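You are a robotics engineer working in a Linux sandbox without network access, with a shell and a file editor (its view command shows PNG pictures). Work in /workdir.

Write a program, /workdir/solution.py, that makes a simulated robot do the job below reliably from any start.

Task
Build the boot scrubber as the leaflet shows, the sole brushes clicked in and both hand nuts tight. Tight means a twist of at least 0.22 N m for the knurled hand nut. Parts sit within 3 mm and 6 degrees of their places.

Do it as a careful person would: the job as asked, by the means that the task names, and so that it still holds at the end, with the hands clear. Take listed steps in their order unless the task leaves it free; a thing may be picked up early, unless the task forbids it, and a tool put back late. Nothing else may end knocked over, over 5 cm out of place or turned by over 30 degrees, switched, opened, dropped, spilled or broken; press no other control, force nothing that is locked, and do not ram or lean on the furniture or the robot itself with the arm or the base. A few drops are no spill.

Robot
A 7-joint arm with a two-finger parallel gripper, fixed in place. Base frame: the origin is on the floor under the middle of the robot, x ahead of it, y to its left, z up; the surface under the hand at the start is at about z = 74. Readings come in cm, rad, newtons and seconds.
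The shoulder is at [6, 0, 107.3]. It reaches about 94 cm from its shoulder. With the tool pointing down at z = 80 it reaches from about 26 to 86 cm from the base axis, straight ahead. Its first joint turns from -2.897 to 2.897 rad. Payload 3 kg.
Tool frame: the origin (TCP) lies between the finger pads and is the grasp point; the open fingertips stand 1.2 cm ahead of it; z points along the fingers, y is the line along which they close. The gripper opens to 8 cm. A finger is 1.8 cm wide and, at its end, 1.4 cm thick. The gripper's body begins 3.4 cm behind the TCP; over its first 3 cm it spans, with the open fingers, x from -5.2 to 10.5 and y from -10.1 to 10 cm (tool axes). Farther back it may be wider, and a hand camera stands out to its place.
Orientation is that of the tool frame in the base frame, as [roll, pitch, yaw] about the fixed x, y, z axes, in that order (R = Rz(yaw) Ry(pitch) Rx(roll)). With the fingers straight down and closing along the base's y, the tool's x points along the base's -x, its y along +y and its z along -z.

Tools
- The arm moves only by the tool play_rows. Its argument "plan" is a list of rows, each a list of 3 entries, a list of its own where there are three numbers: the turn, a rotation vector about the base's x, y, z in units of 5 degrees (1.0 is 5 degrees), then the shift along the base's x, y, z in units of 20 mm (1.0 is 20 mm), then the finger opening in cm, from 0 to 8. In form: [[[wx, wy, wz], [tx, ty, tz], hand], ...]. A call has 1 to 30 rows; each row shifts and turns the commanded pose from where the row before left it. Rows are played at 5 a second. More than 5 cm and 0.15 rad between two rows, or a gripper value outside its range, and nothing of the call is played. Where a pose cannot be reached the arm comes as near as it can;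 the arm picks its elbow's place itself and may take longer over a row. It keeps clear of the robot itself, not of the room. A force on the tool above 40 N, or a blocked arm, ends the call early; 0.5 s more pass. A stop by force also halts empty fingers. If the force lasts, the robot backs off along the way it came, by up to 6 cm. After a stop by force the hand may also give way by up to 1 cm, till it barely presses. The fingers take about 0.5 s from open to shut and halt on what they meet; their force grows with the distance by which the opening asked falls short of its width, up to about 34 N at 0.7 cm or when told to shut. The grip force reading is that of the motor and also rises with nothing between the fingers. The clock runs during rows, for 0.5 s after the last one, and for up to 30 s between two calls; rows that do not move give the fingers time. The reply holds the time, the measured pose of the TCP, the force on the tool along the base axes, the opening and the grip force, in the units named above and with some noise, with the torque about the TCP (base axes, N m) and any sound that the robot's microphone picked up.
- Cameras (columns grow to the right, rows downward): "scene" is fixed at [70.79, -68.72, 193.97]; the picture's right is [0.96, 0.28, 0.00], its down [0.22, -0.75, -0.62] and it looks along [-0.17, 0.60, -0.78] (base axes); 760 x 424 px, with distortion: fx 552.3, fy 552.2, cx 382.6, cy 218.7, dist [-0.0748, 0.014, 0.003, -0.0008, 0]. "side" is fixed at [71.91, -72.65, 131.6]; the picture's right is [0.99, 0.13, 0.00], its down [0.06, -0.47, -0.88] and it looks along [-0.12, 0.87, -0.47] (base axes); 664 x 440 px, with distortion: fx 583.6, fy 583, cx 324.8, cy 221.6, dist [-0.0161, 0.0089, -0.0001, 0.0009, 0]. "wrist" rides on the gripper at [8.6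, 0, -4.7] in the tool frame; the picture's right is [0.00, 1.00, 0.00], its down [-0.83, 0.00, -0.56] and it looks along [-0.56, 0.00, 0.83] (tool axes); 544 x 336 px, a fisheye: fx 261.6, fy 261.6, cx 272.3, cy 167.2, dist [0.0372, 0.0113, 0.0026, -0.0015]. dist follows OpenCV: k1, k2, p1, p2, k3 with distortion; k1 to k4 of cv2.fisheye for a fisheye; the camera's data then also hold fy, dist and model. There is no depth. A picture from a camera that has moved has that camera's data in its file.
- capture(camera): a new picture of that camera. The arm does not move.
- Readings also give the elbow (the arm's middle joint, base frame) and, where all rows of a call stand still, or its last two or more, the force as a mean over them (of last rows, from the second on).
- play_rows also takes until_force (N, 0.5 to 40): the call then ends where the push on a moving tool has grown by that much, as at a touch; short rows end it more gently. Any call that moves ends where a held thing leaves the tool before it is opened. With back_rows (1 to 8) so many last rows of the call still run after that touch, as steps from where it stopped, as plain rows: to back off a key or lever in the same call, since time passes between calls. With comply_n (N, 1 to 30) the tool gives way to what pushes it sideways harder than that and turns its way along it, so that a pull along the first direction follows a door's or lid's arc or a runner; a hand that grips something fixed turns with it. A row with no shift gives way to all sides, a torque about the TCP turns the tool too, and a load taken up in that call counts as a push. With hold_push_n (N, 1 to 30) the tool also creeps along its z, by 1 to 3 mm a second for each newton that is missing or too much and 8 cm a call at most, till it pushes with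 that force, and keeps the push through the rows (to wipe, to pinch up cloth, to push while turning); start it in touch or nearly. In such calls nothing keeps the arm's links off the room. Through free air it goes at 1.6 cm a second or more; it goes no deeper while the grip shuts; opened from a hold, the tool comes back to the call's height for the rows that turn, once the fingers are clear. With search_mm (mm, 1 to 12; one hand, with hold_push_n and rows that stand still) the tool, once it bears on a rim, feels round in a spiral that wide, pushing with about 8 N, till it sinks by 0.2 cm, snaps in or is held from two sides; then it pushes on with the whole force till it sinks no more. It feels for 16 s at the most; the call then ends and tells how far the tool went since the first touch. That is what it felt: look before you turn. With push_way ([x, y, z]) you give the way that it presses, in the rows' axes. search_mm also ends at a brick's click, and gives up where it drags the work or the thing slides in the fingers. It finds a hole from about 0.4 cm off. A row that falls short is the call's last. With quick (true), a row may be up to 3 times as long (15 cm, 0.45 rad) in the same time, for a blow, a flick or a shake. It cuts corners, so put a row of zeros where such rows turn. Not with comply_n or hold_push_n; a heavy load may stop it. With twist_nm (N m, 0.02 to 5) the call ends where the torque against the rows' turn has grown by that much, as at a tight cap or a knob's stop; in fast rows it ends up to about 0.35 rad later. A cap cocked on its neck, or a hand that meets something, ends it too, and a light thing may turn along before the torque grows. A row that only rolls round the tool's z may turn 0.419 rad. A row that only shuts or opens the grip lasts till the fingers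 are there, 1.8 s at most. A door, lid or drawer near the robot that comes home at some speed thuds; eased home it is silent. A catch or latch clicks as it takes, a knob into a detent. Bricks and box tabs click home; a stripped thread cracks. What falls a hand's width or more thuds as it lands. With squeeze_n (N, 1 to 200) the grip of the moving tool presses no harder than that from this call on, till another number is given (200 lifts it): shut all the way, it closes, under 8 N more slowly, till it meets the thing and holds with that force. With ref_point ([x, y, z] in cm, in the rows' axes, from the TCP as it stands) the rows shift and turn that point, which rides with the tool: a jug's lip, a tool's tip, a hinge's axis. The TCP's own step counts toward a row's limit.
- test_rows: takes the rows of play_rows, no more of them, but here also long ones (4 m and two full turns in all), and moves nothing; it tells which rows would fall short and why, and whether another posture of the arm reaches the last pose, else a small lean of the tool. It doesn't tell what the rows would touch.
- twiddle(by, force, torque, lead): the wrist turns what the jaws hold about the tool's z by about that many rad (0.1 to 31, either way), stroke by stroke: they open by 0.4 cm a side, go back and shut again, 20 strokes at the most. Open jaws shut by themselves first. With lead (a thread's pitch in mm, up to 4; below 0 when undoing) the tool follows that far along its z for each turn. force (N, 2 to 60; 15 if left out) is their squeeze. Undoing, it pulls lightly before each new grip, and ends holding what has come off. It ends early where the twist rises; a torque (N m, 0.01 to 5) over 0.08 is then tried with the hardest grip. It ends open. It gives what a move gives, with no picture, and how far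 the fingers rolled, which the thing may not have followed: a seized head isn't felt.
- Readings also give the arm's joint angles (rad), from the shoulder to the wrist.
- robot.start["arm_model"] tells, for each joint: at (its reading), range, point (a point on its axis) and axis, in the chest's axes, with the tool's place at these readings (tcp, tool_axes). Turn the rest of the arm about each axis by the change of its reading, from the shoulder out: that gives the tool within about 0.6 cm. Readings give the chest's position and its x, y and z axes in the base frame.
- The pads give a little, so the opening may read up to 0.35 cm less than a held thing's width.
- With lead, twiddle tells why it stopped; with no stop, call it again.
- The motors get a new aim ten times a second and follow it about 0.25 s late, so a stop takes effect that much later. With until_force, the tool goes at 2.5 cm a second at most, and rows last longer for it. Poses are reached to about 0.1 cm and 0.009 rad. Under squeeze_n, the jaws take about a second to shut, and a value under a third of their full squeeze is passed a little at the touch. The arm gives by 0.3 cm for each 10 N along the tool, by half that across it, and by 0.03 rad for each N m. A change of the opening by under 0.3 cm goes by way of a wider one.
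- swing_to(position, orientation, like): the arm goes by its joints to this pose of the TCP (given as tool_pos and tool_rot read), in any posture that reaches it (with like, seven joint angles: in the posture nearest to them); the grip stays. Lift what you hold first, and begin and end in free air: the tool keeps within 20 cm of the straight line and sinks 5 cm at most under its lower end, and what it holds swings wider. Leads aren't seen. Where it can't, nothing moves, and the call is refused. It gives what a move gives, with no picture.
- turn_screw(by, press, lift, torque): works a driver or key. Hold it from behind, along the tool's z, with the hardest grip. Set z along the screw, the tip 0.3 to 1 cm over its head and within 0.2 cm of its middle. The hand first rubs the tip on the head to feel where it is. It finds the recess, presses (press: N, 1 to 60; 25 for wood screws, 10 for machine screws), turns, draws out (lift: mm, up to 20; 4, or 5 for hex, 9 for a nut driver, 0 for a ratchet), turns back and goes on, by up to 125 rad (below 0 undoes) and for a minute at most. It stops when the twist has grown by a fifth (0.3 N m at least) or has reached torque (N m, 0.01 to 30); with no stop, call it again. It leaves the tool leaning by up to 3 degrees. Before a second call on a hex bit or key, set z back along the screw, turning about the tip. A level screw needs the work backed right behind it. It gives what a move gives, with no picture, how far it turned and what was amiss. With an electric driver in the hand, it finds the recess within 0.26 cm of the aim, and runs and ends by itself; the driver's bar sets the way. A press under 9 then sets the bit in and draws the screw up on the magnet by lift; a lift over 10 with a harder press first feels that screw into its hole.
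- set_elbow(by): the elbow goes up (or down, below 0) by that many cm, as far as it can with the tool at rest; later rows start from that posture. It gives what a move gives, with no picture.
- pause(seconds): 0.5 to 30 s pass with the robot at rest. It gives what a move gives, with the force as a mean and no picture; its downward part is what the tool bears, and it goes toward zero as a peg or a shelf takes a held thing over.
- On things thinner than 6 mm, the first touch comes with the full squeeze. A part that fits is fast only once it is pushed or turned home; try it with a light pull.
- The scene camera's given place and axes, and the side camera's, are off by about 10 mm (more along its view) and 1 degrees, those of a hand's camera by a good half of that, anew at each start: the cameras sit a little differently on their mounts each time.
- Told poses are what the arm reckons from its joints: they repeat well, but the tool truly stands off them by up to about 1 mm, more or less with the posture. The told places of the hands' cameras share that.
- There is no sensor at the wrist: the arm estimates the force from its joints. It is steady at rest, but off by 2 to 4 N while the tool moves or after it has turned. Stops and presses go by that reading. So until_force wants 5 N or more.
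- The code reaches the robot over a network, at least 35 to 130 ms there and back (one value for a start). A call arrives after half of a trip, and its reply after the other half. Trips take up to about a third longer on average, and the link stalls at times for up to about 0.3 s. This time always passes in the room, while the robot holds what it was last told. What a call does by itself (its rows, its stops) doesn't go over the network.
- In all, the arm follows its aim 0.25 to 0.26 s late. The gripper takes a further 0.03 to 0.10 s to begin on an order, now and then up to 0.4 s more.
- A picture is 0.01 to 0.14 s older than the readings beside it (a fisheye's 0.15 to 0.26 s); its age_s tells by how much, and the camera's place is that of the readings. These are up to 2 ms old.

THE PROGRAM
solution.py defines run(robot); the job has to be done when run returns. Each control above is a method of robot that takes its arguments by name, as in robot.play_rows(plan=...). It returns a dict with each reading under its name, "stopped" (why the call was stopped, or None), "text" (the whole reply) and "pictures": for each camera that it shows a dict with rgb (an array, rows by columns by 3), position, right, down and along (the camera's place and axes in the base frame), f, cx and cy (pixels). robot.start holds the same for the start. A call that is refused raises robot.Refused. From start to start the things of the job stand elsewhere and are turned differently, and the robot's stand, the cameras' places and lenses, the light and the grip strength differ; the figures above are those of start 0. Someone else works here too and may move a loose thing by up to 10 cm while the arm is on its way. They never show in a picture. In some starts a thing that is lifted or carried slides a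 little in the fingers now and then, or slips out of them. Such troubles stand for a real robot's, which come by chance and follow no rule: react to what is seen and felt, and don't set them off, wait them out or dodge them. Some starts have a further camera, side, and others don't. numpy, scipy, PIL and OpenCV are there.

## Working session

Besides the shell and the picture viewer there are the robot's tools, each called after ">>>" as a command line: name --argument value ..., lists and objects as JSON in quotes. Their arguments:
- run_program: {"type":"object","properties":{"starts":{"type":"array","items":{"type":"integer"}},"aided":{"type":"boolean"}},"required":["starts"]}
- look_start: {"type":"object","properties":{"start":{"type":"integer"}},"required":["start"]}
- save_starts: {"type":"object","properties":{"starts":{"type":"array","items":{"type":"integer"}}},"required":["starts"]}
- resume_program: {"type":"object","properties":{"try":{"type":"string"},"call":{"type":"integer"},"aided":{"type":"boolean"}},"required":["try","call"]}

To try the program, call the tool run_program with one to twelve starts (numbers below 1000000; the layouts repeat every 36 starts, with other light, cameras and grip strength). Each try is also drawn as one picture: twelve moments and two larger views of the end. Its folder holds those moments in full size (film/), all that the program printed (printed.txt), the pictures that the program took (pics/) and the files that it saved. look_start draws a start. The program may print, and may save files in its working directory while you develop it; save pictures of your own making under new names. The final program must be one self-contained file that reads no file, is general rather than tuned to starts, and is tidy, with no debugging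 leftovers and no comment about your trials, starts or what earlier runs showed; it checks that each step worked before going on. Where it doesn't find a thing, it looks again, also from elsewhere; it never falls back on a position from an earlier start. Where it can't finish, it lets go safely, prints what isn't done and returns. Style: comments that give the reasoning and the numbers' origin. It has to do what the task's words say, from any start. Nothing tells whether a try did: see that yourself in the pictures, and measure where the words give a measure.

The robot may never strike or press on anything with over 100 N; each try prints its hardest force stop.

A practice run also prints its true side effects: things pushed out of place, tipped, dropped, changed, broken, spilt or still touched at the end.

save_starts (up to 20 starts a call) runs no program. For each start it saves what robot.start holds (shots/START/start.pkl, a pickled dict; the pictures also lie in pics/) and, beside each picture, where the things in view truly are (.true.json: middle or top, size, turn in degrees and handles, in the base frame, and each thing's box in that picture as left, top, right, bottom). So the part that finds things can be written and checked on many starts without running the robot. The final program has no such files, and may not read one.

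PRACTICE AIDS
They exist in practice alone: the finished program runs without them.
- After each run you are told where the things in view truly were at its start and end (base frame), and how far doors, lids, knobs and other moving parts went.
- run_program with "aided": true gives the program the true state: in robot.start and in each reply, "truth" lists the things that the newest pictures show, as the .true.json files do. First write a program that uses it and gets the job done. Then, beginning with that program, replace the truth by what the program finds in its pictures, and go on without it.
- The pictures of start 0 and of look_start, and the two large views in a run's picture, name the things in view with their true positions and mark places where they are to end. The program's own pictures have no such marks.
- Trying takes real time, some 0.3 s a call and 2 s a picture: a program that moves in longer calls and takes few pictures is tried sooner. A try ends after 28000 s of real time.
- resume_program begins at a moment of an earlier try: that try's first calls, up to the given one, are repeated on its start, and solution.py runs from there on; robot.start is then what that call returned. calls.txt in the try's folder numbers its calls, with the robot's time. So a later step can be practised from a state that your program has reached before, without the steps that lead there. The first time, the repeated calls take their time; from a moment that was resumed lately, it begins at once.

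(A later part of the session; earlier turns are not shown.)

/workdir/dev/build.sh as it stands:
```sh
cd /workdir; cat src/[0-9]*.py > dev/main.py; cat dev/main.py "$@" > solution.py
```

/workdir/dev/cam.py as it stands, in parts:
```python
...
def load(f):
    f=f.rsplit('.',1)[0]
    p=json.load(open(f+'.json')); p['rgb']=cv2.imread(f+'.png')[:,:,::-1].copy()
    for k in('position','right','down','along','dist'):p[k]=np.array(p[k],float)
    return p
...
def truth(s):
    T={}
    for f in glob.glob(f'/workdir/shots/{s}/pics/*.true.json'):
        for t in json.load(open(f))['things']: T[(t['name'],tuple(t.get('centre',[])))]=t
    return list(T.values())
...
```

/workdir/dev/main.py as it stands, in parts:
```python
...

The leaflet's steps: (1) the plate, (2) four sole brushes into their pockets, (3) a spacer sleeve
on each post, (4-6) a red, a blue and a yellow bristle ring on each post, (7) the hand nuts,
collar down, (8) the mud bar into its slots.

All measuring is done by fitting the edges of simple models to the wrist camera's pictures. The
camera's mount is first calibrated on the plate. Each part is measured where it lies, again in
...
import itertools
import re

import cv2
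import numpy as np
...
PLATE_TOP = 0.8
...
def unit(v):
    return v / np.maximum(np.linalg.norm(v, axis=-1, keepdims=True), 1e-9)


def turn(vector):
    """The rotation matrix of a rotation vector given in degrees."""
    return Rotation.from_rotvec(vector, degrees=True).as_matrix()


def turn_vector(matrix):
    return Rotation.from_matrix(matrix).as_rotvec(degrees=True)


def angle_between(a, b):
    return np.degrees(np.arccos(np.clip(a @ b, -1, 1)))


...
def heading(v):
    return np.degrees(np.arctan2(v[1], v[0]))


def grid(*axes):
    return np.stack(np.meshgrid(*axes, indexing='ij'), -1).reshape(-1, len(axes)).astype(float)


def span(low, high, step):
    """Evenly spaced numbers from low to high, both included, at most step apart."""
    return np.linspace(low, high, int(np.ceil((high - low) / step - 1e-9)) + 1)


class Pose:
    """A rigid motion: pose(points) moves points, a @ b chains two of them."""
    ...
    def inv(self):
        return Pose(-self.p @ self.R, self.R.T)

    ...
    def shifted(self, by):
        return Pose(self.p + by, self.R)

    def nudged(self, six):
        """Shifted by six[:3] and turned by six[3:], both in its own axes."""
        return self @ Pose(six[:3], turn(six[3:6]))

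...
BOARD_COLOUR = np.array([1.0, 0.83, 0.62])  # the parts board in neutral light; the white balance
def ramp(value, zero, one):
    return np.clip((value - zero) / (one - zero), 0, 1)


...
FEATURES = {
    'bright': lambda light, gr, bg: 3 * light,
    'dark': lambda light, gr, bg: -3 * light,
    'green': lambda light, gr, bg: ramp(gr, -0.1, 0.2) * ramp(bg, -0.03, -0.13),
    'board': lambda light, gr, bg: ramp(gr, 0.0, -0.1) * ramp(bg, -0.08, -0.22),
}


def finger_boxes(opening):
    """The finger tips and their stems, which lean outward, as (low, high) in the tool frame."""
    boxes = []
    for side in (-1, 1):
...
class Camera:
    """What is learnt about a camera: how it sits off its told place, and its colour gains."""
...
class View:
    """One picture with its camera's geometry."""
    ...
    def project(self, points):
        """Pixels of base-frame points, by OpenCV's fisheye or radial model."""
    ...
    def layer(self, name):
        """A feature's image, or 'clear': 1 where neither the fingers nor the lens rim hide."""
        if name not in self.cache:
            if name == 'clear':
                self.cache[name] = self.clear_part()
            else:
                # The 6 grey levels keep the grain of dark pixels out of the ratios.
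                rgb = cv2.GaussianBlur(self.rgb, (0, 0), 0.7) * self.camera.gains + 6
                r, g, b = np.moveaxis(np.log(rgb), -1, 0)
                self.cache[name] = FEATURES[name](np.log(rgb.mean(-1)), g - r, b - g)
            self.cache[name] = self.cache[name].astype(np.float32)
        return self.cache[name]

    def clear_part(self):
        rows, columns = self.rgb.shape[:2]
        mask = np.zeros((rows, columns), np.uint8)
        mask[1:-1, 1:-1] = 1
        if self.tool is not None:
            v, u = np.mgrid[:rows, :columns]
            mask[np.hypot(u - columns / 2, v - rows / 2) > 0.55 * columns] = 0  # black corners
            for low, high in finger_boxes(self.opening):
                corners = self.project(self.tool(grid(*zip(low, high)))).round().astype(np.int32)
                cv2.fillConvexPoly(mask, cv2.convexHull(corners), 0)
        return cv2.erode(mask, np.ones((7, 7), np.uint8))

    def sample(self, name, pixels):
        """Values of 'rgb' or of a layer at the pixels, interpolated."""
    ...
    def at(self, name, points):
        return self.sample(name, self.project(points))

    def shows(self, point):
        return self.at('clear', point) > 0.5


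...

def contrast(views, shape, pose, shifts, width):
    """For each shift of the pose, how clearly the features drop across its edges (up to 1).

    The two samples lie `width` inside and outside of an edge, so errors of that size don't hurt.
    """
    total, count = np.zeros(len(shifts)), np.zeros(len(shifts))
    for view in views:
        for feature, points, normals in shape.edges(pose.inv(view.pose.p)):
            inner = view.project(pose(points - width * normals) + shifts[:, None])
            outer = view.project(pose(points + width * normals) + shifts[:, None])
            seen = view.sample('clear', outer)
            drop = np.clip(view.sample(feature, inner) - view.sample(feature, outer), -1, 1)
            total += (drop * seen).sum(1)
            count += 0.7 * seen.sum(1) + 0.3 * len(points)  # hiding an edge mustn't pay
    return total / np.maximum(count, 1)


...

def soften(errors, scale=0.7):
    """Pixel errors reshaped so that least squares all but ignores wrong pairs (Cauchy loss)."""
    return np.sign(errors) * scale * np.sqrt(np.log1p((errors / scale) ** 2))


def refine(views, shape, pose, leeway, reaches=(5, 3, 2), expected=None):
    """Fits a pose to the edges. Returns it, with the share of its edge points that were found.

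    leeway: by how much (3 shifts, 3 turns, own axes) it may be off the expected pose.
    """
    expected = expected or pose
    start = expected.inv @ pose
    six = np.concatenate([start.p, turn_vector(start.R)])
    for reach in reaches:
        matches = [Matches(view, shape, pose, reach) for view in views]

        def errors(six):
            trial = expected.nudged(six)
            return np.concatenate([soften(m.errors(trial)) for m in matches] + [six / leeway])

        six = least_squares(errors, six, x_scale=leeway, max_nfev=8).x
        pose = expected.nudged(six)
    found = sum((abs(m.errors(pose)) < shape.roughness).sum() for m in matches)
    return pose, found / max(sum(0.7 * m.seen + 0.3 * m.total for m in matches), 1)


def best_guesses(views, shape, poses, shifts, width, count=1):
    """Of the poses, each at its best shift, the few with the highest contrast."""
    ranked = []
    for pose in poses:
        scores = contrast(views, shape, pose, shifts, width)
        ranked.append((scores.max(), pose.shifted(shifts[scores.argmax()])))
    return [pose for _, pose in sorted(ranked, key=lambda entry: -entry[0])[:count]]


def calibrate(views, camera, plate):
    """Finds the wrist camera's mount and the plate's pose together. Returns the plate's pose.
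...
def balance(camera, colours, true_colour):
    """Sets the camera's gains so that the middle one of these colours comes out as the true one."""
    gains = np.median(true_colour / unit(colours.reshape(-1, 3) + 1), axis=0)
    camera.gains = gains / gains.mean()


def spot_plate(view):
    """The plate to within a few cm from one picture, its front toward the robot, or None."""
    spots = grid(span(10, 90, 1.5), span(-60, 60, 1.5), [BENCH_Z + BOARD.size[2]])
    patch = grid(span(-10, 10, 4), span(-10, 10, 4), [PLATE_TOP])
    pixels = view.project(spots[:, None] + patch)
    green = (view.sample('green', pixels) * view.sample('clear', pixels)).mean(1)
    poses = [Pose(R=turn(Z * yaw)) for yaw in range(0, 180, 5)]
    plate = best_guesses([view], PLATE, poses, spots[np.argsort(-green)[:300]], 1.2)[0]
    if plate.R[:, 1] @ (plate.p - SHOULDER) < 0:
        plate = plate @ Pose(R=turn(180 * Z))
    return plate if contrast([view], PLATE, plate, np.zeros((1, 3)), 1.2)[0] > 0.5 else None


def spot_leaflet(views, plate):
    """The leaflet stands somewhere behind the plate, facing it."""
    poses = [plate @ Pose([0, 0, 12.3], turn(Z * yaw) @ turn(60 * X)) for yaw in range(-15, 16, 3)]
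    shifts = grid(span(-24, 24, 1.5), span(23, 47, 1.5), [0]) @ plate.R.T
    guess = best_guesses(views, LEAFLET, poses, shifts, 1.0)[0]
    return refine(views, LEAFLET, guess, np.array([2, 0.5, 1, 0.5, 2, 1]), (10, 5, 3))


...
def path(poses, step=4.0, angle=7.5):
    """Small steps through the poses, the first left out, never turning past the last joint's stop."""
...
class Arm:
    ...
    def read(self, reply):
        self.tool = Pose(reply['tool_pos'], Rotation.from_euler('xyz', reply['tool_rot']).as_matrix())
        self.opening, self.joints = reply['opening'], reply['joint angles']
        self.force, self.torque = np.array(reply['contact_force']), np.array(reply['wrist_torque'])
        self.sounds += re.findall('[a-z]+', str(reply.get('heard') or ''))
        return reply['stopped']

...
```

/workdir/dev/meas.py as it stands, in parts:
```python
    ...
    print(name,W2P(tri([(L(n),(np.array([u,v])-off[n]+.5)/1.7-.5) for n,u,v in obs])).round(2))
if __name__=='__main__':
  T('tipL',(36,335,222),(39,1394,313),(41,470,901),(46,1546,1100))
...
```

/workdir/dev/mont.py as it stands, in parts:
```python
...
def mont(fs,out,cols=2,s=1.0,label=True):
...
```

View /workdir/view/a.png

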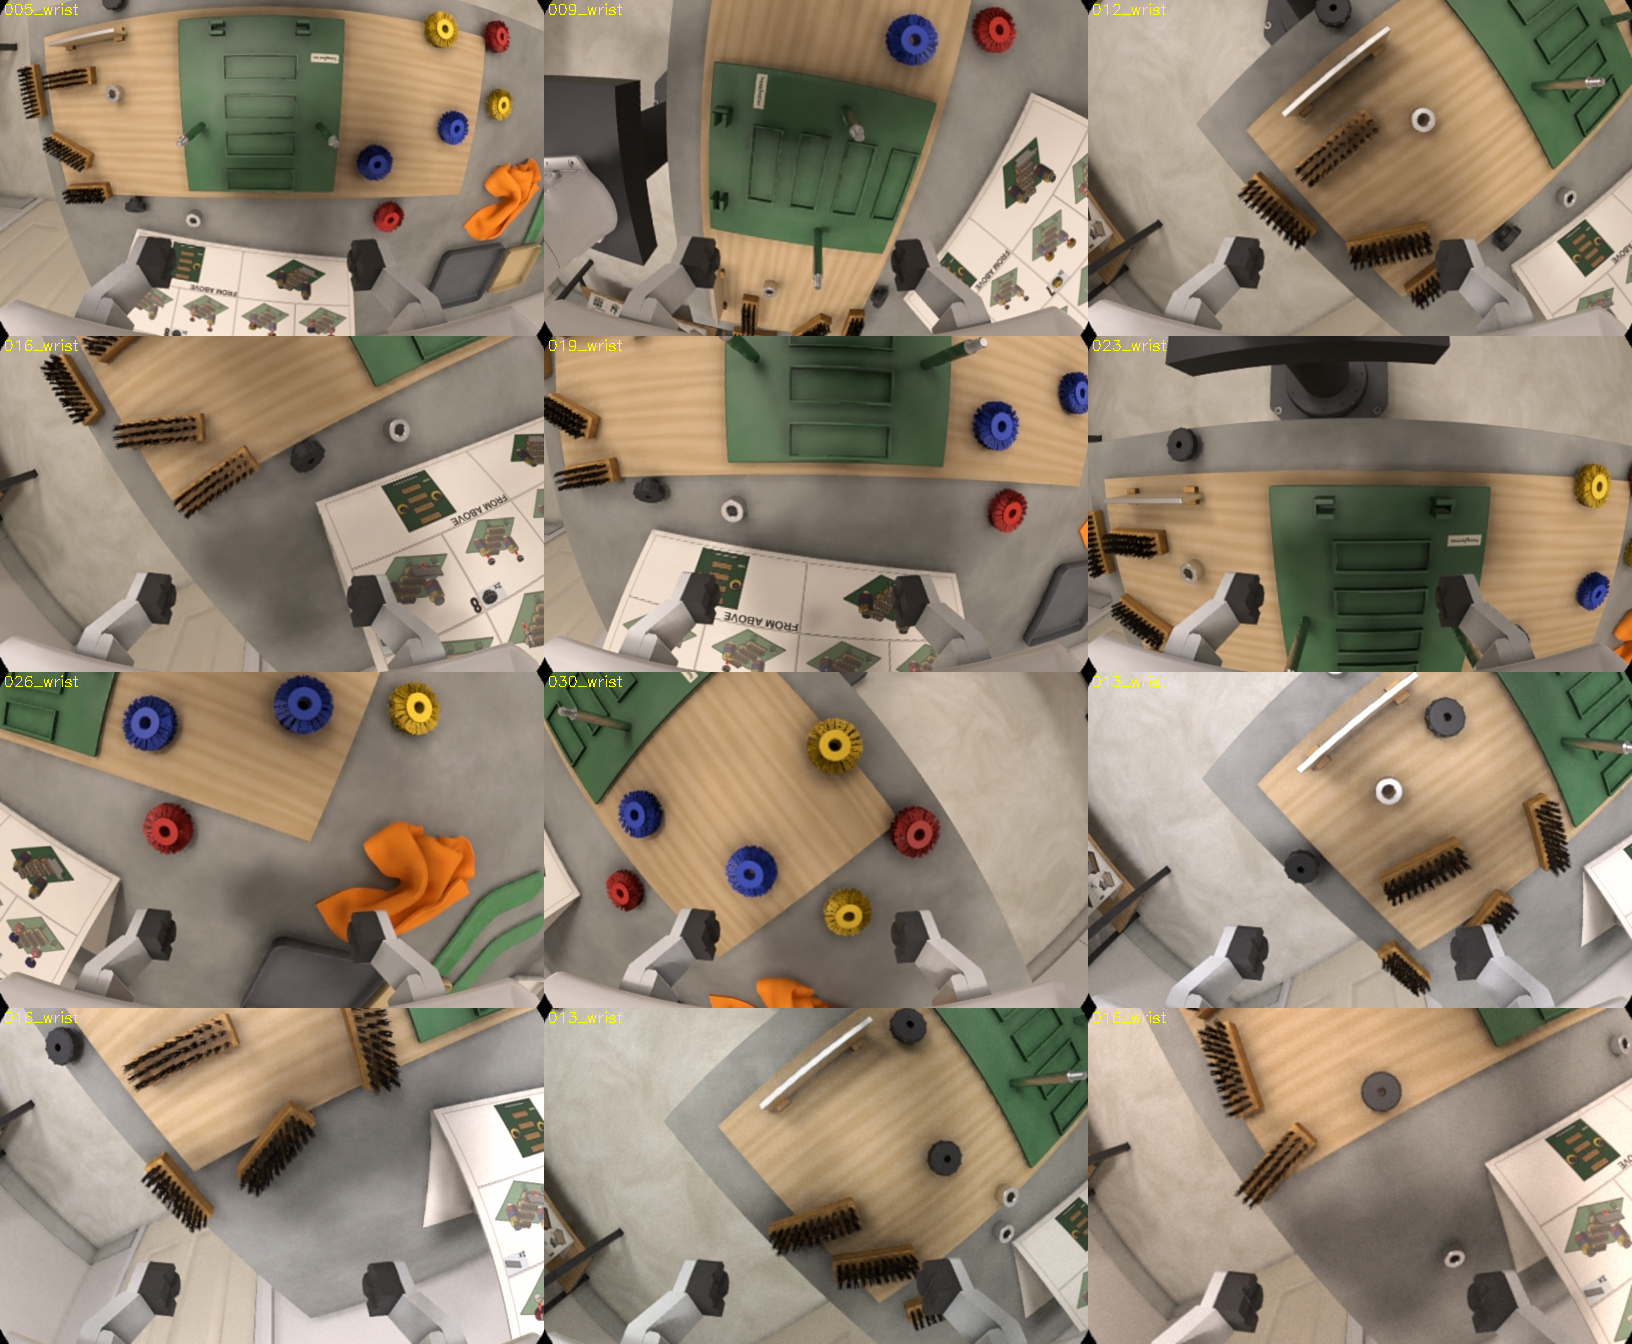

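```bash
cd /workdir; python3 - <<'EOF'
s=open('src/10_view.py').read()
s=s.replace("""    'board': lambda light, gr, bg: ramp(gr, 0.0, -0.1) * ramp(bg, -0.08, -0.22),
""","""    'board': lambda light, gr, bg: ramp(gr, 0.0, -0.1) * ramp(bg, -0.08, -0.22),
    'red': lambda light, gr, bg: ramp(gr, -0.4, -0.75) * ramp(bg, -0.7, -0.35),
    'blue': lambda light, gr, bg: ramp(bg, 0.15, 0.45),
    'yellow': lambda light, gr, bg: ramp(gr, -0.45, -0.32) * ramp(bg, -0.55, -0.95),
    'brown': lambda light, gr, bg: ramp(gr + bg, -0.65, -1.05) * ramp(gr, -0.2, -0.3),
    'black': lambda light, gr, bg: ramp(light, -0.6, -1.2),
""")
s=s.replace("""                self.cache[name] = FEATURES[name](np.log(rgb.mean(-1)), g - r, b - g)""","""                light = np.log(rgb.mean(-1))
                self.cache[name] = FEATURES[name](light - np.median(light), g - r, b - g)""")
s=s.replace("""            for low, high in finger_boxes(self.opening):""","""            palm = [((0, y, -3.6), (2.6, y + 2, -3.4)) for y in range(-10, 10, 2)]
            for low, high in finger_boxes(self.opening) + palm:""")
open('src/10_view.py','w').write(s)
EOF
cat > src/20_shapes.py <<'EOF'
# ---------------------------------------------------------------------------------------------
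# Models of the things. Each has its origin in the middle of its underside and z up.
# ---------------------------------------------------------------------------------------------

# Points on an edge with their outward normals. The feature is higher inside the edge (None: it
# may be either way). A ragged edge, as of bristles, strays from the points by about `slack`.
Edge = namedtuple('Edge', 'feature points normals slack', defaults=[0.0])


def across_sight(points, tangents, outward, eye):
    """Normals of an edge that are square to the line of sight and point outward."""
    normals = unit(np.cross(tangents, points - eye))
    return normals * np.sign((normals * outward).sum(-1, keepdims=True))


def box_outline(low, high, rounding, eye, step):
    """The silhouette of a box with rounded edges: where a face that is seen meets a hidden one."""
    bounds = np.array([low, high], float) + [[rounding], [-rounding]]
    seen = [eye < bounds[0] - rounding, eye > bounds[1] + rounding]
    points, normals = [np.zeros((0, 3))], [np.zeros((0, 3))]
    for along, i, j in itertools.product(range(3), (0, 1), (0, 1)):
        a, b = (along + 1) % 3, (along + 2) % 3
        if seen[i][a] != seen[j][b]:
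            ticks = span(*bounds[:, along], step)
            line, outward = np.zeros((len(ticks) - 1, 3)), np.zeros(3)
            line[:, along] = (ticks[1:] + ticks[:-1]) / 2
            line[:, [a, b]] = bounds[i, a], bounds[j, b]
            outward[[a, b]] = i - 0.5, j - 0.5
            normals.append(across_sight(line, np.eye(3)[along], outward, eye))
            points.append(line + rounding * normals[-1])
    return np.concatenate(points), np.concatenate(normals)


def box_skin(low, high, step):
    """Points all over a box's surface."""
    points = grid(*(span(a, b, step) for a, b in zip(low, high)))
    return points[(np.isclose(points, low) | np.isclose(points, high)).any(1)]


SPOKES = np.array([turn(Z * angle) @ X for angle in range(5, 360, 10)])


def circle(radius, height, eye, chosen=slice(None)):
    spokes = SPOKES[chosen]
    points = radius * spokes + height * Z
    return points, across_sight(points, np.cross(Z, spokes), spokes, eye)


def cylinder_outline(radius, low, high, eye):
    side_seen = SPOKES @ eye > radius
    pieces = [circle(radius, low, eye, side_seen != (eye[2] < low)),
              circle(radius, high, eye, side_seen != (eye[2] > high))]
    if side_seen.any():
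        half = np.degrees(np.arccos(radius / np.hypot(*eye[:2])))
        for angle in (heading(eye) - half, heading(eye) + half):
            spoke, heights = turn(Z * angle) @ X, np.linspace(low, high, 7)[1:-1, None]
            pieces.append((radius * spoke + heights * Z, np.tile(spoke, (5, 1))))
    return tuple(map(np.concatenate, zip(*pieces)))


class Shape:
    """edges(eye) are what tells the thing in a picture from that point; details help to fit it."""

    def __init__(self, name, size):
        self.name, self.size = name, np.array(size, float)
        self.low, self.high = self.size * [-0.5, -0.5, 0], self.size * [0.5, 0.5, 1]
        self.middle = self.size[2] / 2 * Z

    def details(self, eye):
        return []

    def skin(self):
        return box_skin(self.low, self.high, 1.0)

    def covers(self, pose, points, margin=0.0):
        return (abs(pose.inv(points)[..., :2]) < self.size[:2] / 2 + margin).all(-1)


class Slab(Shape):
    def __init__(self, name, size, feature, rounding, step):
        super().__init__(name, size)
        self.feature, self.rounding, self.step = feature, rounding, step

    def edges(self, eye):
        return [Edge(self.feature, *box_outline(self.low, self.high, self.rounding, eye, self.step))]


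class Round(Shape):
    """A part that goes on a post."""
    yaws = (0,)

    def __init__(self, name, diameter, height):
        super().__init__(name, (diameter, diameter, height))
        self.radius, self.height = diameter / 2, height

    def skin(self):
        return np.concatenate([self.radius * share * SPOKES[::2] + z * Z
                               for share in (0.5, 1) for z in span(0, self.height, 1.2)])


class Sleeve(Round):
    """Polished steel: its end shines, its side mirrors the bench."""
    level, probe = 2.0, 0.27

    def edges(self, eye):
        end = self.height * (eye[2] > self.height / 2)
        return [Edge('bright', *circle(self.radius, end, eye)), Edge('dark', *circle(0.68, end, eye))]

    def details(self, eye):
        return [Edge(None, *cylinder_outline(self.radius, 0, self.height, eye), 0.02)]


class Ring(Round):
    level, probe = 1.5, 0.6

    def __init__(self, colour):
        super().__init__(colour + ' ring', 5.8, 2.4)
        self.colour = colour

    def edges(self, eye):
        return [Edge(self.colour, *cylinder_outline(2.8, 0.2, self.height - 0.2, eye), 0.15)]

    def details(self, eye):
        end = self.height * (eye[2] > self.height / 2)
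        return [Edge('bright', *circle(1.5, end, eye)), Edge('dark', *circle(0.68, end, eye))]


class Nut(Round):
    level, probe = 1.6, 0.4

    def edges(self, eye):
        return [Edge('dark', *cylinder_outline(1.82, 0.8, self.height, eye), 0.04)]

    def details(self, eye):
        return [Edge('dark', *circle(0.43, self.height * (eye[2] > self.height / 2), eye))]


class Brush(Shape):
    """A wooden block with black bristles."""
    level, probe, yaws = 2.2, 0.5, range(0, 180, 10)
    block = 1.6

    def edges(self, eye):
        points, normals = box_outline(self.low, [*self.high[:2], self.block], 0.15, eye, 0.5)
        bare = points[:, 2] < self.block - 0.3
        tufts, outward = box_outline([-4.6, -1.25, self.block], [4.6, 1.25, 3.7], 0, eye, 0.7)
        return [Edge('brown', points[bare], normals[bare]), Edge('black', tufts, outward, 0.25)]


class Bar(Shape):
    """Polished steel: its upper edge shines, its faces mirror the bench."""
    level, probe, yaws = 4.5, 0.27, range(0, 180, 3)

    def edges(self, eye):
        return [Edge('bright', *box_outline([*self.low[:2], self.high[2]], self.high, 0, eye, 0.5))]

    def details(self, eye):
        return [Edge(None, *box_outline(self.low, self.high, 0, eye, 0.3), 0.02)]


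PLATE = Slab('plate', (24, 27, PLATE_TOP), 'green', 0.2, 0.6)
BOARD = Slab('parts board', (78, 30, 0.6), 'board', 0.15, 1.5)
LEAFLET = Slab('leaflet', (42, 29.7, 0.2), 'bright', 0.0, 2.5)  # A3, leaning back by 30 degrees
BRUSH = Brush('sole brush', (9.8, 3.0, 3.8))
BAR = Bar('mud bar', (13.0, 0.6, 4.5))
SLEEVE = Sleeve('spacer sleeve', 2.5, 2.0)
NUT = Nut('hand nut', 3.7, 2.1)
RINGS = [Ring(colour) for colour in ('red', 'blue', 'yellow')]


EOF
python3 - <<'EOF'
s=open('/workdir/src/30_fit.py').read()
a=s.index("def contrast"); b=s.index("def soften")
s=s[:a]+'''def contrast(views, shape, pose, shifts=np.zeros((1, 3)), probe=None):
    """For each shift of the pose, how clearly the features drop across its edges (up to 1).

    The two samples lie `probe` inside and outside of an edge, so errors of that size don't hurt.
    """
    probe = probe or shape.probe
    total, count = np.zeros(len(shifts)), np.zeros(len(shifts))
    for view in views:
        for feature, points, normals, _ in shape.edges(pose.inv(view.pose.p)):
            inner = view.project(pose(points - probe * normals) + shifts[:, None])
            outer = view.project(pose(points + probe * normals) + shifts[:, None])
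            seen = view.sample('clear', outer) * view.sample('clear', inner)
            drop = np.clip(view.sample(feature, inner) - view.sample(feature, outer), -1, 1)
            total += (drop * seen).sum(1)
            count += 0.7 * seen.sum(1) + 0.3 * len(points)  # hiding an edge mustn't pay
    return total / np.maximum(count, 1)


class Matches:
    """A model's edge points, each paired with the picture's edge within `reach` pixels of it."""

    def __init__(self, view, shape, pose, reach):
        self.view, self.expected = view, 0
        found, eye = [], pose.inv(view.pose.p)
        steps = np.arange(-np.ceil(reach) - 3, np.ceil(reach) + 3.1, 0.5)
        for feature, points, normals, slack in shape.edges(eye) + shape.details(eye):
            pixels = view.project(pose(points))
            per_cm = (view.project(pose(points + 0.02 * normals)) - pixels) / 0.02
            across, weights = unit(per_cm), 1 / (1 + slack * np.linalg.norm(per_cm, axis=1))
            lines = pixels[:, None] + across[:, None] * steps[:, None]
            # The feature says whether an edge is of the right kind. Its exact place is taken
            # from the plain colours, whose steepest slope stays put in a blurred picture.
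            slope = gaussian_filter1d(view.sample('rgb', lines), 1.5, axis=1, order=1)
            slope = np.linalg.norm(slope, axis=2)
            values = view.sample(feature or 'bright', lines)
            drop = np.roll(values, 4, 1) - np.roll(values, -4, 1)
            before, after = np.roll(slope, 1, 1), np.roll(slope, -1, 1)
            merit = ((slope >= before) & (slope > after) & (abs(steps) <= reach)) * np.sqrt(slope)
            merit *= ramp(drop if feature else abs(drop), 0.25, 0.8) * np.exp(-0.5 * (steps / reach) ** 2)
            best = np.arange(len(points)), merit.argmax(1)
            bend = np.minimum(before[best] - 2 * slope[best] + after[best], -1e-6)
            offset = steps[best[1]] + 0.25 * (before[best] - after[best]) / bend
            seen = view.sample('clear', pixels) > 0.5
            good = seen & (merit[best] > 0)
            found.append([a[good] for a in (points, pixels + across * offset[:, None], across, weights)])
            self.expected += 0.7 * seen.sum() + 0.3 * len(points)
        self.points, self.pixels, self.across, self.weights = map(np.concatenate, zip(*found))

    def errors(self, pose):
        offsets = self.view.project(pose(self.points)) - self.pixels
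        return (offsets * self.across).sum(1) * self.weights


'''+s[b:]
s=s.replace("""    found = sum((abs(m.errors(pose)) < shape.roughness).sum() for m in matches)
    return pose, found / max(sum(0.7 * m.seen + 0.3 * m.total for m in matches), 1)""","""    found = sum((abs(m.errors(pose)) < 1).sum() for m in matches)
    return pose, found / max(sum(m.expected for m in matches), 1)""")
s=s.replace("def best_guesses(views, shape, poses, shifts, width, count=1):","def best_guesses(views, shape, poses, shifts, probe=None, count=1):").replace("contrast(views, shape, pose, shifts, width)","contrast(views, shape, pose, shifts, probe)")
open('/workdir/src/30_fit.py','w').write(s)
s=open('/workdir/src/00_head.py').read()
s=s.replace("import re\n","import re\nfrom collections import namedtuple\n")
open('/workdir/src/00_head.py','w').write(s)
s=open('/workdir/src/40_find.py').read()
s=s.replace("contrast([view], PLATE, plate, np.zeros((1, 3)), 1.2)","contrast([view], PLATE, plate, probe=1.2)")
s+='''CELL = 0.25  # of the plan views; a sleeve's shining end is two cells wide


def plan_view(views, feature, points):
    """The feature at the points as a mean over the views, in which the near ones count most."""
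    total, weights = 0.0, 1e-9
    for view in views:
        pixels = view.project(points)
        weight = view.sample('clear', pixels) * (30 / np.linalg.norm(points - view.pose.p, axis=-1)) ** 4
        total, weights = total + weight * view.sample(feature, pixels), weights + weight
    return (total / weights).astype(np.float32)


def likely_spots(views, shape, ground, axes):
    """Upright poses at which a plan view shows the shape's outline, the likeliest first.

    ground: rows and columns of points on the bench, a CELL apart along the first two axes.
    The plan is drawn at the height of the outline, where all views agree on it.
    """
    edges = [edge for edge in shape.edges(1000 * Z) if len(edge.points)]
    plans = [np.pad(plan_view(views, edge.feature, ground + shape.level * Z), 32, 'edge') for edge in edges]
    rows, columns = ground.shape[:2]
    scores = np.zeros((len(shape.yaws), rows, columns), np.float32)
    for score, yaw in zip(scores, shape.yaws):
        for plan, edge in zip(plans, edges):
            pairs = edge.points[:, None] + shape.probe * edge.normals[:, None] * [[-1], [1]]
            for pair in np.round(pairs @ turn(Z * yaw).T / CELL).astype(int) + 32:
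                inner, outer = (plan[i:i + rows, j:j + columns] for i, j, _ in pair)
                score += np.clip(inner - outer, -1, 1)
    best = scores.max(0) / sum(len(edge.points) for edge in edges)
    peaks = np.argwhere((best == maximum_filter(best, 9)) & (best > 0.2))
    return [Pose(ground[i, j], axes @ turn(Z * shape.yaws[scores[:, i, j].argmax()]))
            for i, j in sorted(peaks, key=lambda peak: -best[tuple(peak)])]


def nearest_views(views, point, count=4):
    showing = [view for view in views if view.shows(point)]
    return sorted(showing, key=lambda view: np.linalg.norm(view.pose.p - point))[:count]


def about_middle(shape, pose, vector):
    """The pose turned about the part's middle, by a rotation vector in its own axes."""
    return pose @ Pose(shape.middle, turn(vector)) @ Pose(-shape.middle)


def fit_lying(views, shape, guess):
    """Fits a part that may be tilted, as over the board's edge. Returns the pose and its merit."""
    tilts = [np.zeros(3)] + [20 * spoke for spoke in (X, -X)]
    if isinstance(shape, Round):
        tilts = [np.zeros(3)] + [tilt * spoke for tilt in (22, 45) for spoke in SPOKES[::4]]
    poses = [about_middle(shape, guess, tilt) for tilt in tilts]
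    shifts = grid(*[shape.probe * span(-2, 2, 0.7)] * 2, [-0.3, 0, 0.3])
    fits = []
    for start in best_guesses(views, shape, poses[:1], shifts) + best_guesses(views, shape, poses[1:], shifts, count=2):
        pose, share = refine(views, shape, start, np.array([1, 1, 0.5, 10, 10, 10]), (4, 3, 2))
        fits.append((pose, min(share, 1) / 2 + contrast(views, shape, pose)[0] / 2))
    return max(fits, key=lambda fit: fit[1])


'''
open('/workdir/src/40_find.py','w').write(s)
EOF
cat > dev/lib.py <<'EOF'
from main import *
import main, cam, pickle, glob, time, os, leaf2
from mont import mont
np.set_printoptions(precision=2,suppress=True,linewidth=200,legacy='1.25')
def rundir(r): return sorted(glob.glob(f'/workdir/runs/{r}'))[-1]
def views(run,camera=None):
    run=rundir(run); camera=camera or Camera(); L=pickle.load(open(run+'/log.pkl','rb')); fs=sorted(glob.glob(run+'/pics/*_wrist.png'),key=lambda f:int(os.path.basename(f).split('_')[0])); out=[]
    caps=[]; last=None
    for i,(n,k,d) in enumerate(L):
        if 'tool_pos' in d: last=d
        if n=='capture' and k['camera']=='wrist': caps.append((i,d,last))
    for f,(i,d,last) in zip(fs[-len(caps):],caps):
        p=dict(d['pictures']['wrist']); p['rgb']=cv2.imread(f)[:,:,::-1]
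        v=View(p,camera,Pose(last['tool_pos'],Rotation.from_euler('xyz',last['tool_rot']).as_matrix()),last['opening']); v.file=f; v.truth=d.get('truth'); v.i=i; out.append(v)
    return out
def draw(v,items,s=1,crop=None,reach=None):
    im=np.clip(v.rgb*v.camera.gains,0,255).astype(np.uint8)[:,:,::-1]; o=np.zeros(2)
    if crop is not None:
        c,h,out=crop; c=v.project(c); s=out/(2*h); o=c-h
        im=cv2.warpAffine(im,np.array([[s,0,-o[0]*s],[0,s,-o[1]*s]]),(out,out),flags=cv2.INTER_CUBIC)
    else: im=cv2.warpAffine(im,np.array([[s,0,0],[0,s,0.]]),(int(im.shape[1]*s),int(im.shape[0]*s)),flags=cv2.INTER_CUBIC)
    for sh,P in items:
        e=P.inv(v.pose.p)
        for E in sh.edges(e)+sh.details(e):
            for u in (v.project(P(E.points))-o)*s: cv2.circle(im,tuple(np.round(u).astype(int).tolist()),1,(0,255,0),-1)
        if reach:
            for u in (Matches(v,sh,P,reach).pixels-o)*s: cv2.circle(im,tuple(np.round(u).astype(int).tolist()),1,(255,0,255),-1)
    return im
def closeup(v,sh,P,out=260,reach=None,m=.75):
    c=P(sh.middle); h=max(sh.size)*m*262/np.linalg.norm(c-v.pose.p)
    return draw(v,[(sh,P)],crop=(c,h,out),reach=reach)
KEY={'sole brush':'brush','mud bar':'mud','spacer sleeve':'sleeve','hand nut':'nut'}
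def nearest_truth(T,sh,P):
    c=P(sh.middle); C=[t for t in T if KEY.get(sh.name,'ring') in t['name']]
    if not C: return np.full(3,99.),{'tilt':-1,'yaw':0}
    t=min(C,key=lambda t:np.linalg.norm(c-t['centre'])); return c-t['centre'],t
EOF
cat > dev/t4.py <<'EOF'
from lib import *
import sys
for s in map(int,sys.argv[1:]):
    vs=views(f'011_start{s}'); c=vs[0].camera; T=cam.truth(s); t=time.time()
    v=View(cam.start(s)['pictures']['scene'],Camera()); balance(v.camera,v.rgb,1.0); plate=spot_plate(v)
    balance(c,vs[0].at('rgb',plate(grid([-30,-26,-22,22,26,30],span(-8,8,2),[0]))),BOARD_COLOUR)
    plate=calibrate(vs,c,spot_plate(vs[0]))
    board,sh=refine(vs,BOARD,plate.shifted(-.6*Z),np.array([2,2,.02,.05,.05,3]))
    L,ls=spot_leaflet(vs,plate)
    print(s,c.gains,plate.p,turn_vector(plate.R),c.mount.p,turn_vector(c.mount.R),(plate.inv@board).p,round(sh,2),plate.inv(L.p),round(ls,2),round(time.time()-t,1))
    xs,ys=span(-60,52,CELL),span(-26,42,CELL); g=plate(grid(xs,ys,[0])); g[:,2]=board.p[2]+.6*BOARD.covers(board,g); g=g.reshape(len(xs),len(ys),3)
    for shp,n in[(BRUSH,4),(SLEEVE,2),(NUT,2),(BAR,1)]+[(r,2) for r in RINGS]:
        t=time.time(); sp=likely_spots(vs,shp,g,plate.R); t1=time.time()-t; done=[];o=[]
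        for P in sp:
            if any(shp.covers(Q,P.p,.5) for Q in done): continue
            near=nearest_views(vs,P(shp.middle))
            if not near: continue
            Q,m=fit_lying(near,shp,P); done.append(Q); e,tr=nearest_truth(T,shp,Q)
            o.append(f"{m:.2f}"+(f" {e} {angle_between(Q.axis,Z):.0f}/{tr['tilt']}" if np.linalg.norm(e)<2 else ' X'))
            if len(done)>n+1: break
        print('  ',shp.name[:8],len(sp),round(t1,1),round(time.time()-t,1),' | '.join(o))
EOF
sh dev/build.sh; cd dev; python3 t4.py 27 9 23 12
```

```text
27 [0.98 1.   1.02] [45.54 13.89 74.55] [ -0.03   0.04 -90.04] [ 0.39  0.11 -1.46] [-0.27  0.62 -0.3 ] [ 0.02  0.   -0.6 ] 0.68 [ 4.42 32.84 12.7 ] 0.51 3.5
   sole bru 36 0.5 2.2 0.69 [ 0.03 -0.18 -0.22] 0/0 | 0.69 [ 0.05 -0.06 -0.03] 2/0 | 0.59 [ 0.03 -0.34 -0.01] 13/0 | 0.74 [ 0.08 -0.24 -0.33] 4/0 | 0.14 X | 0.25 X
   spacer s 171 0.4 1.9 0.96 [ 0.01 -0.18 -0.13] 1/0 | 0.74 [ 0.04 -0.12 -0.22] 1/0 | 0.67 X | 0.59 X
   hand nut 178 0.2 1.6 0.68 [-0.09 -0.15 -0.65] 28/48 | 0.58 X | 0.54 X | 0.53 X
   mud bar 274 0.8 1.8 0.76 [ 0.03 -0.12 -0.07] 0/0 | 0.42 X | 0.21 X
   red ring 2 0.3 0.9 0.97 [ 0.05 -0.05 -0.11] 6/7 | 0.97 [ 0.05 -0.09 -0.15] 2/0
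   blue rin 2 0.3 1.1 0.98 [ 0.09 -0.1  -0.16] 2/0 | 0.91 [ 0.07 -0.12 -0.1 ] 1/0
   yellow r 2 0.2 0.8 0.98 [ 0.07 -0.09 -0.12] 2/0 | 0.91 [ 0.09 -0.11 -0.05] 1/0
9 [1.02 1.01 0.97] [54.13 24.59 74.58] [ -0.02  -0.07 -45.02] [ 0.12 -0.32 -0.56] [-0.27 -0.13  0.06] [-0.01  0.   -0.61] 0.61 [-6.44 33.33 12.76] 0.54 3.2
   sole bru 22 0.4 2.3 0.60 [ 0.48 -0.   -0.39] 19/0 | 0.79 [ 0.11  0.15 -0.15] 8/8 | 0.71 [ 0.15  0.19 -0.27] 3/0 | 0.50 [-0.03  0.16 -0.05] 2/0 | 0.07 X | 0.17 X
   spacer s 171 0.5 1.7 0.69 [ 0.11  0.21 -0.21] 4/0 | 0.62 X | 0.63 X | 0.79 [ 0.03  0.26 -0.13] 1/0
   hand nut 191 0.1 1.1 0.52 X | 0.57 X | 0.60 X | 0.65 X
   mud bar 252 0.6 1.2 0.74 [ 0.07  0.19 -0.07] 0/0 | 0.45 X | 0.43 X
   red ring 2 0.2 0.7 0.98 [ 0.09  0.28 -0.11] 2/0 | 0.94 [ 0.06  0.19 -0.07] 2/0
   blue rin 2 0.2 0.7 0.92 [ 0.03  0.2  -0.18] 9/12 | 0.92 [ 0.07  0.23 -0.13] 1/0
   yellow r 2 0.2 0.6 0.87 [ 0.    0.18 -0.09] 7/9 | 0.91 [ 0.    0.2  -0.24] 7/8
23 [1.01 0.99 0.99] [50.61 34.78 74.54] [ -0.11  -0.05 -45.02] [-0.29 -0.14 -0.26] [-0.16  0.1  -0.1 ] [ 0.01  0.01 -0.62] 0.64 [-0.31 32.43 12.69] 0.52 3.1
   sole bru 40 0.4 2.6 0.67 [ 0.33 -0.29 -0.34] 28/0 | 0.68 [ 0.26 -0.14 -0.29] 11/0 | 0.70 [ 0.01 -0.17 -0.1 ] 1/0 | 0.21 X | 0.35 [ 0.04 -0.23 -0.15] 5/0 | 0.26 X
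   spacer s 163 0.4 2.3 0.94 [ 0.05 -0.18 -0.14] 2/0 | 0.89 [-0.   -0.21 -0.24] 1/0 | 0.62 X | 0.58 X
   hand nut 174 0.2 1.6 0.63 X | 0.96 [ 0.   -0.13 -0.02] 3/0 | 0.48 X | 0.98 [-0.02 -0.18 -0.03] 3/0
   mud bar 279 0.8 1.7 0.75 [ 0.06 -0.23 -0.04] 0/0 | 0.31 X | 0.33 X
   red ring 2 0.3 1.1 0.89 [ 0.09 -0.27 -0.15] 8/9 | 0.93 [ 0.04 -0.16 -0.15] 1/0
   blue rin 2 0.3 1.1 0.98 [ 0.07 -0.18 -0.12] 2/0 | 0.97 [ 0.14 -0.23 -0.1 ] 1/0
   yellow r 2 0.3 0.9 0.90 [ 0.2  -0.17 -0.08] 2/0 | 0.83 [ 0.08 -0.15 -0.07] 7/7
12 [0.96 1.01 1.03] [ 45.68 -10.95  74.6 ] [ -0.1    0.   -89.91] [-0.1  -0.27  0.76] [ 0.07 -0.57  0.11] [-0.06 -0.   -0.6 ] 0.57 [-2.4  32.56 12.78] 0.52 3.0
   sole bru 43 0.4 2.1 0.58 [ 0.26  0.08 -0.16] 1/0 | 0.62 [ 0.23  0.08 -0.01] 1/0 | 0.42 [ 0.11 -0.17 -0.1 ] 11/7 | 0.17 X | 0.58 [ 0.24  0.03 -0.  ] 1/0 | 0.19 X
   spacer s 190 0.4 1.9 0.74 [ 0.68  0.18 -0.58] 8/0 | 0.92 [ 0.18  0.11 -0.18] 0/0 | 0.57 X | 0.57 X
   hand nut 190 0.1 1.6 0.99 [0.2  0.13 0.01] 3/0 | 0.51 X | 0.92 [0.28 0.08 0.1 ] 4/0 | 0.61 X
   mud bar 281 0.8 1.5 0.87 [-0.27 -0.02  0.04] 12/0 | 0.47 X | 0.23 X
   red ring 2 0.3 1.1 0.96 [ 0.18  0.13 -0.14] 1/0 | 0.96 [ 0.19  0.09 -0.12] 2/0
   blue rin 2 0.3 1.1 0.92 [ 0.17  0.09 -0.09] 2/0 | 0.96 [ 0.19  0.14 -0.14] 2/0
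   yellow r 2 0.3 0.8 0.84 [ 0.15  0.16 -0.2 ] 8/9 | 0.87 [ 0.19  0.08 -0.09] 8/7
```

```bash
cd /workdir/dev; cat > t5.py <<'EOF'
from lib import *
c=Camera(); c.mount=Pose().nudged(np.array([-0.27,0.1,0.72,-0.06,0.63,-0.26]))
MT=Pose([8.6,0,-4.6],Rotation.from_matrix(np.column_stack([[0,1,0],[-.827,0,-.562],[-.562,0,.827]])).as_matrix())
def V(n,r='004',o=8):
    v=View(cam.load(f'../runs/{r}_start15/pics/{n:03d}_wrist.png'),c); v.tool=v.told@MT.inv; v.opening=o; return v
vs=[V(n) for n in(2,31,33,35,37,40,42,45,49,54)]
plate=Pose([50.5,9.1,74.6],turn(-90*Z)); balance(c,vs[1].at('rgb',plate(grid([-30,-26,-22,22,26,30],span(-8,8,2),[0]))),BOARD_COLOUR)
if __name__=='__main__':
  ims=[]
  T=cam.truth(15)
  for shp,k in((BRUSH,5),(NUT,6),(SLEEVE,8),(RINGS[0],9),(BAR,7)):
    t=min([t for t in T if KEY.get(shp.name,'ring') in t['name']],key=lambda t:np.linalg.norm(vs[k].project(np.array(t['centre']))-[272,168]))
    P=Pose(t['centre']-shp.middle,turn(Z*t['yaw'])); near=nearest_views(vs,P(shp.middle),5); Q,m=fit_lying(near,shp,P)
    print(shp.name,m,Q(shp.middle)-t['centre'],angle_between(Q.axis,Z),t['tilt'])
    ims+=[closeup(v,shp,Q,320,m=.62) for v in near]+[np.zeros((320,320,3),np.uint8)]*(5-len(near))
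  mont(ims,'a',5)
EOF
python3 t5.py
```

```text
sole brush 0.6684586610375522 [ 0.15  0.1  -0.24] 5.25891808772509 0
hand nut 0.9245235121210015 [-0.03  0.13 -0.1 ] 2.1664235662314044 0
spacer sleeve 0.7152360119135419 [ 0.07  0.06 -0.28] 4.066383010042166 0
red ring 0.9337958345012622 [-0.06  0.16 -0.15] 1.4252723273591952 0
mud bar 0.658933005019098 [-0.32  0.09 -0.19] 9.138177225125968 0
```

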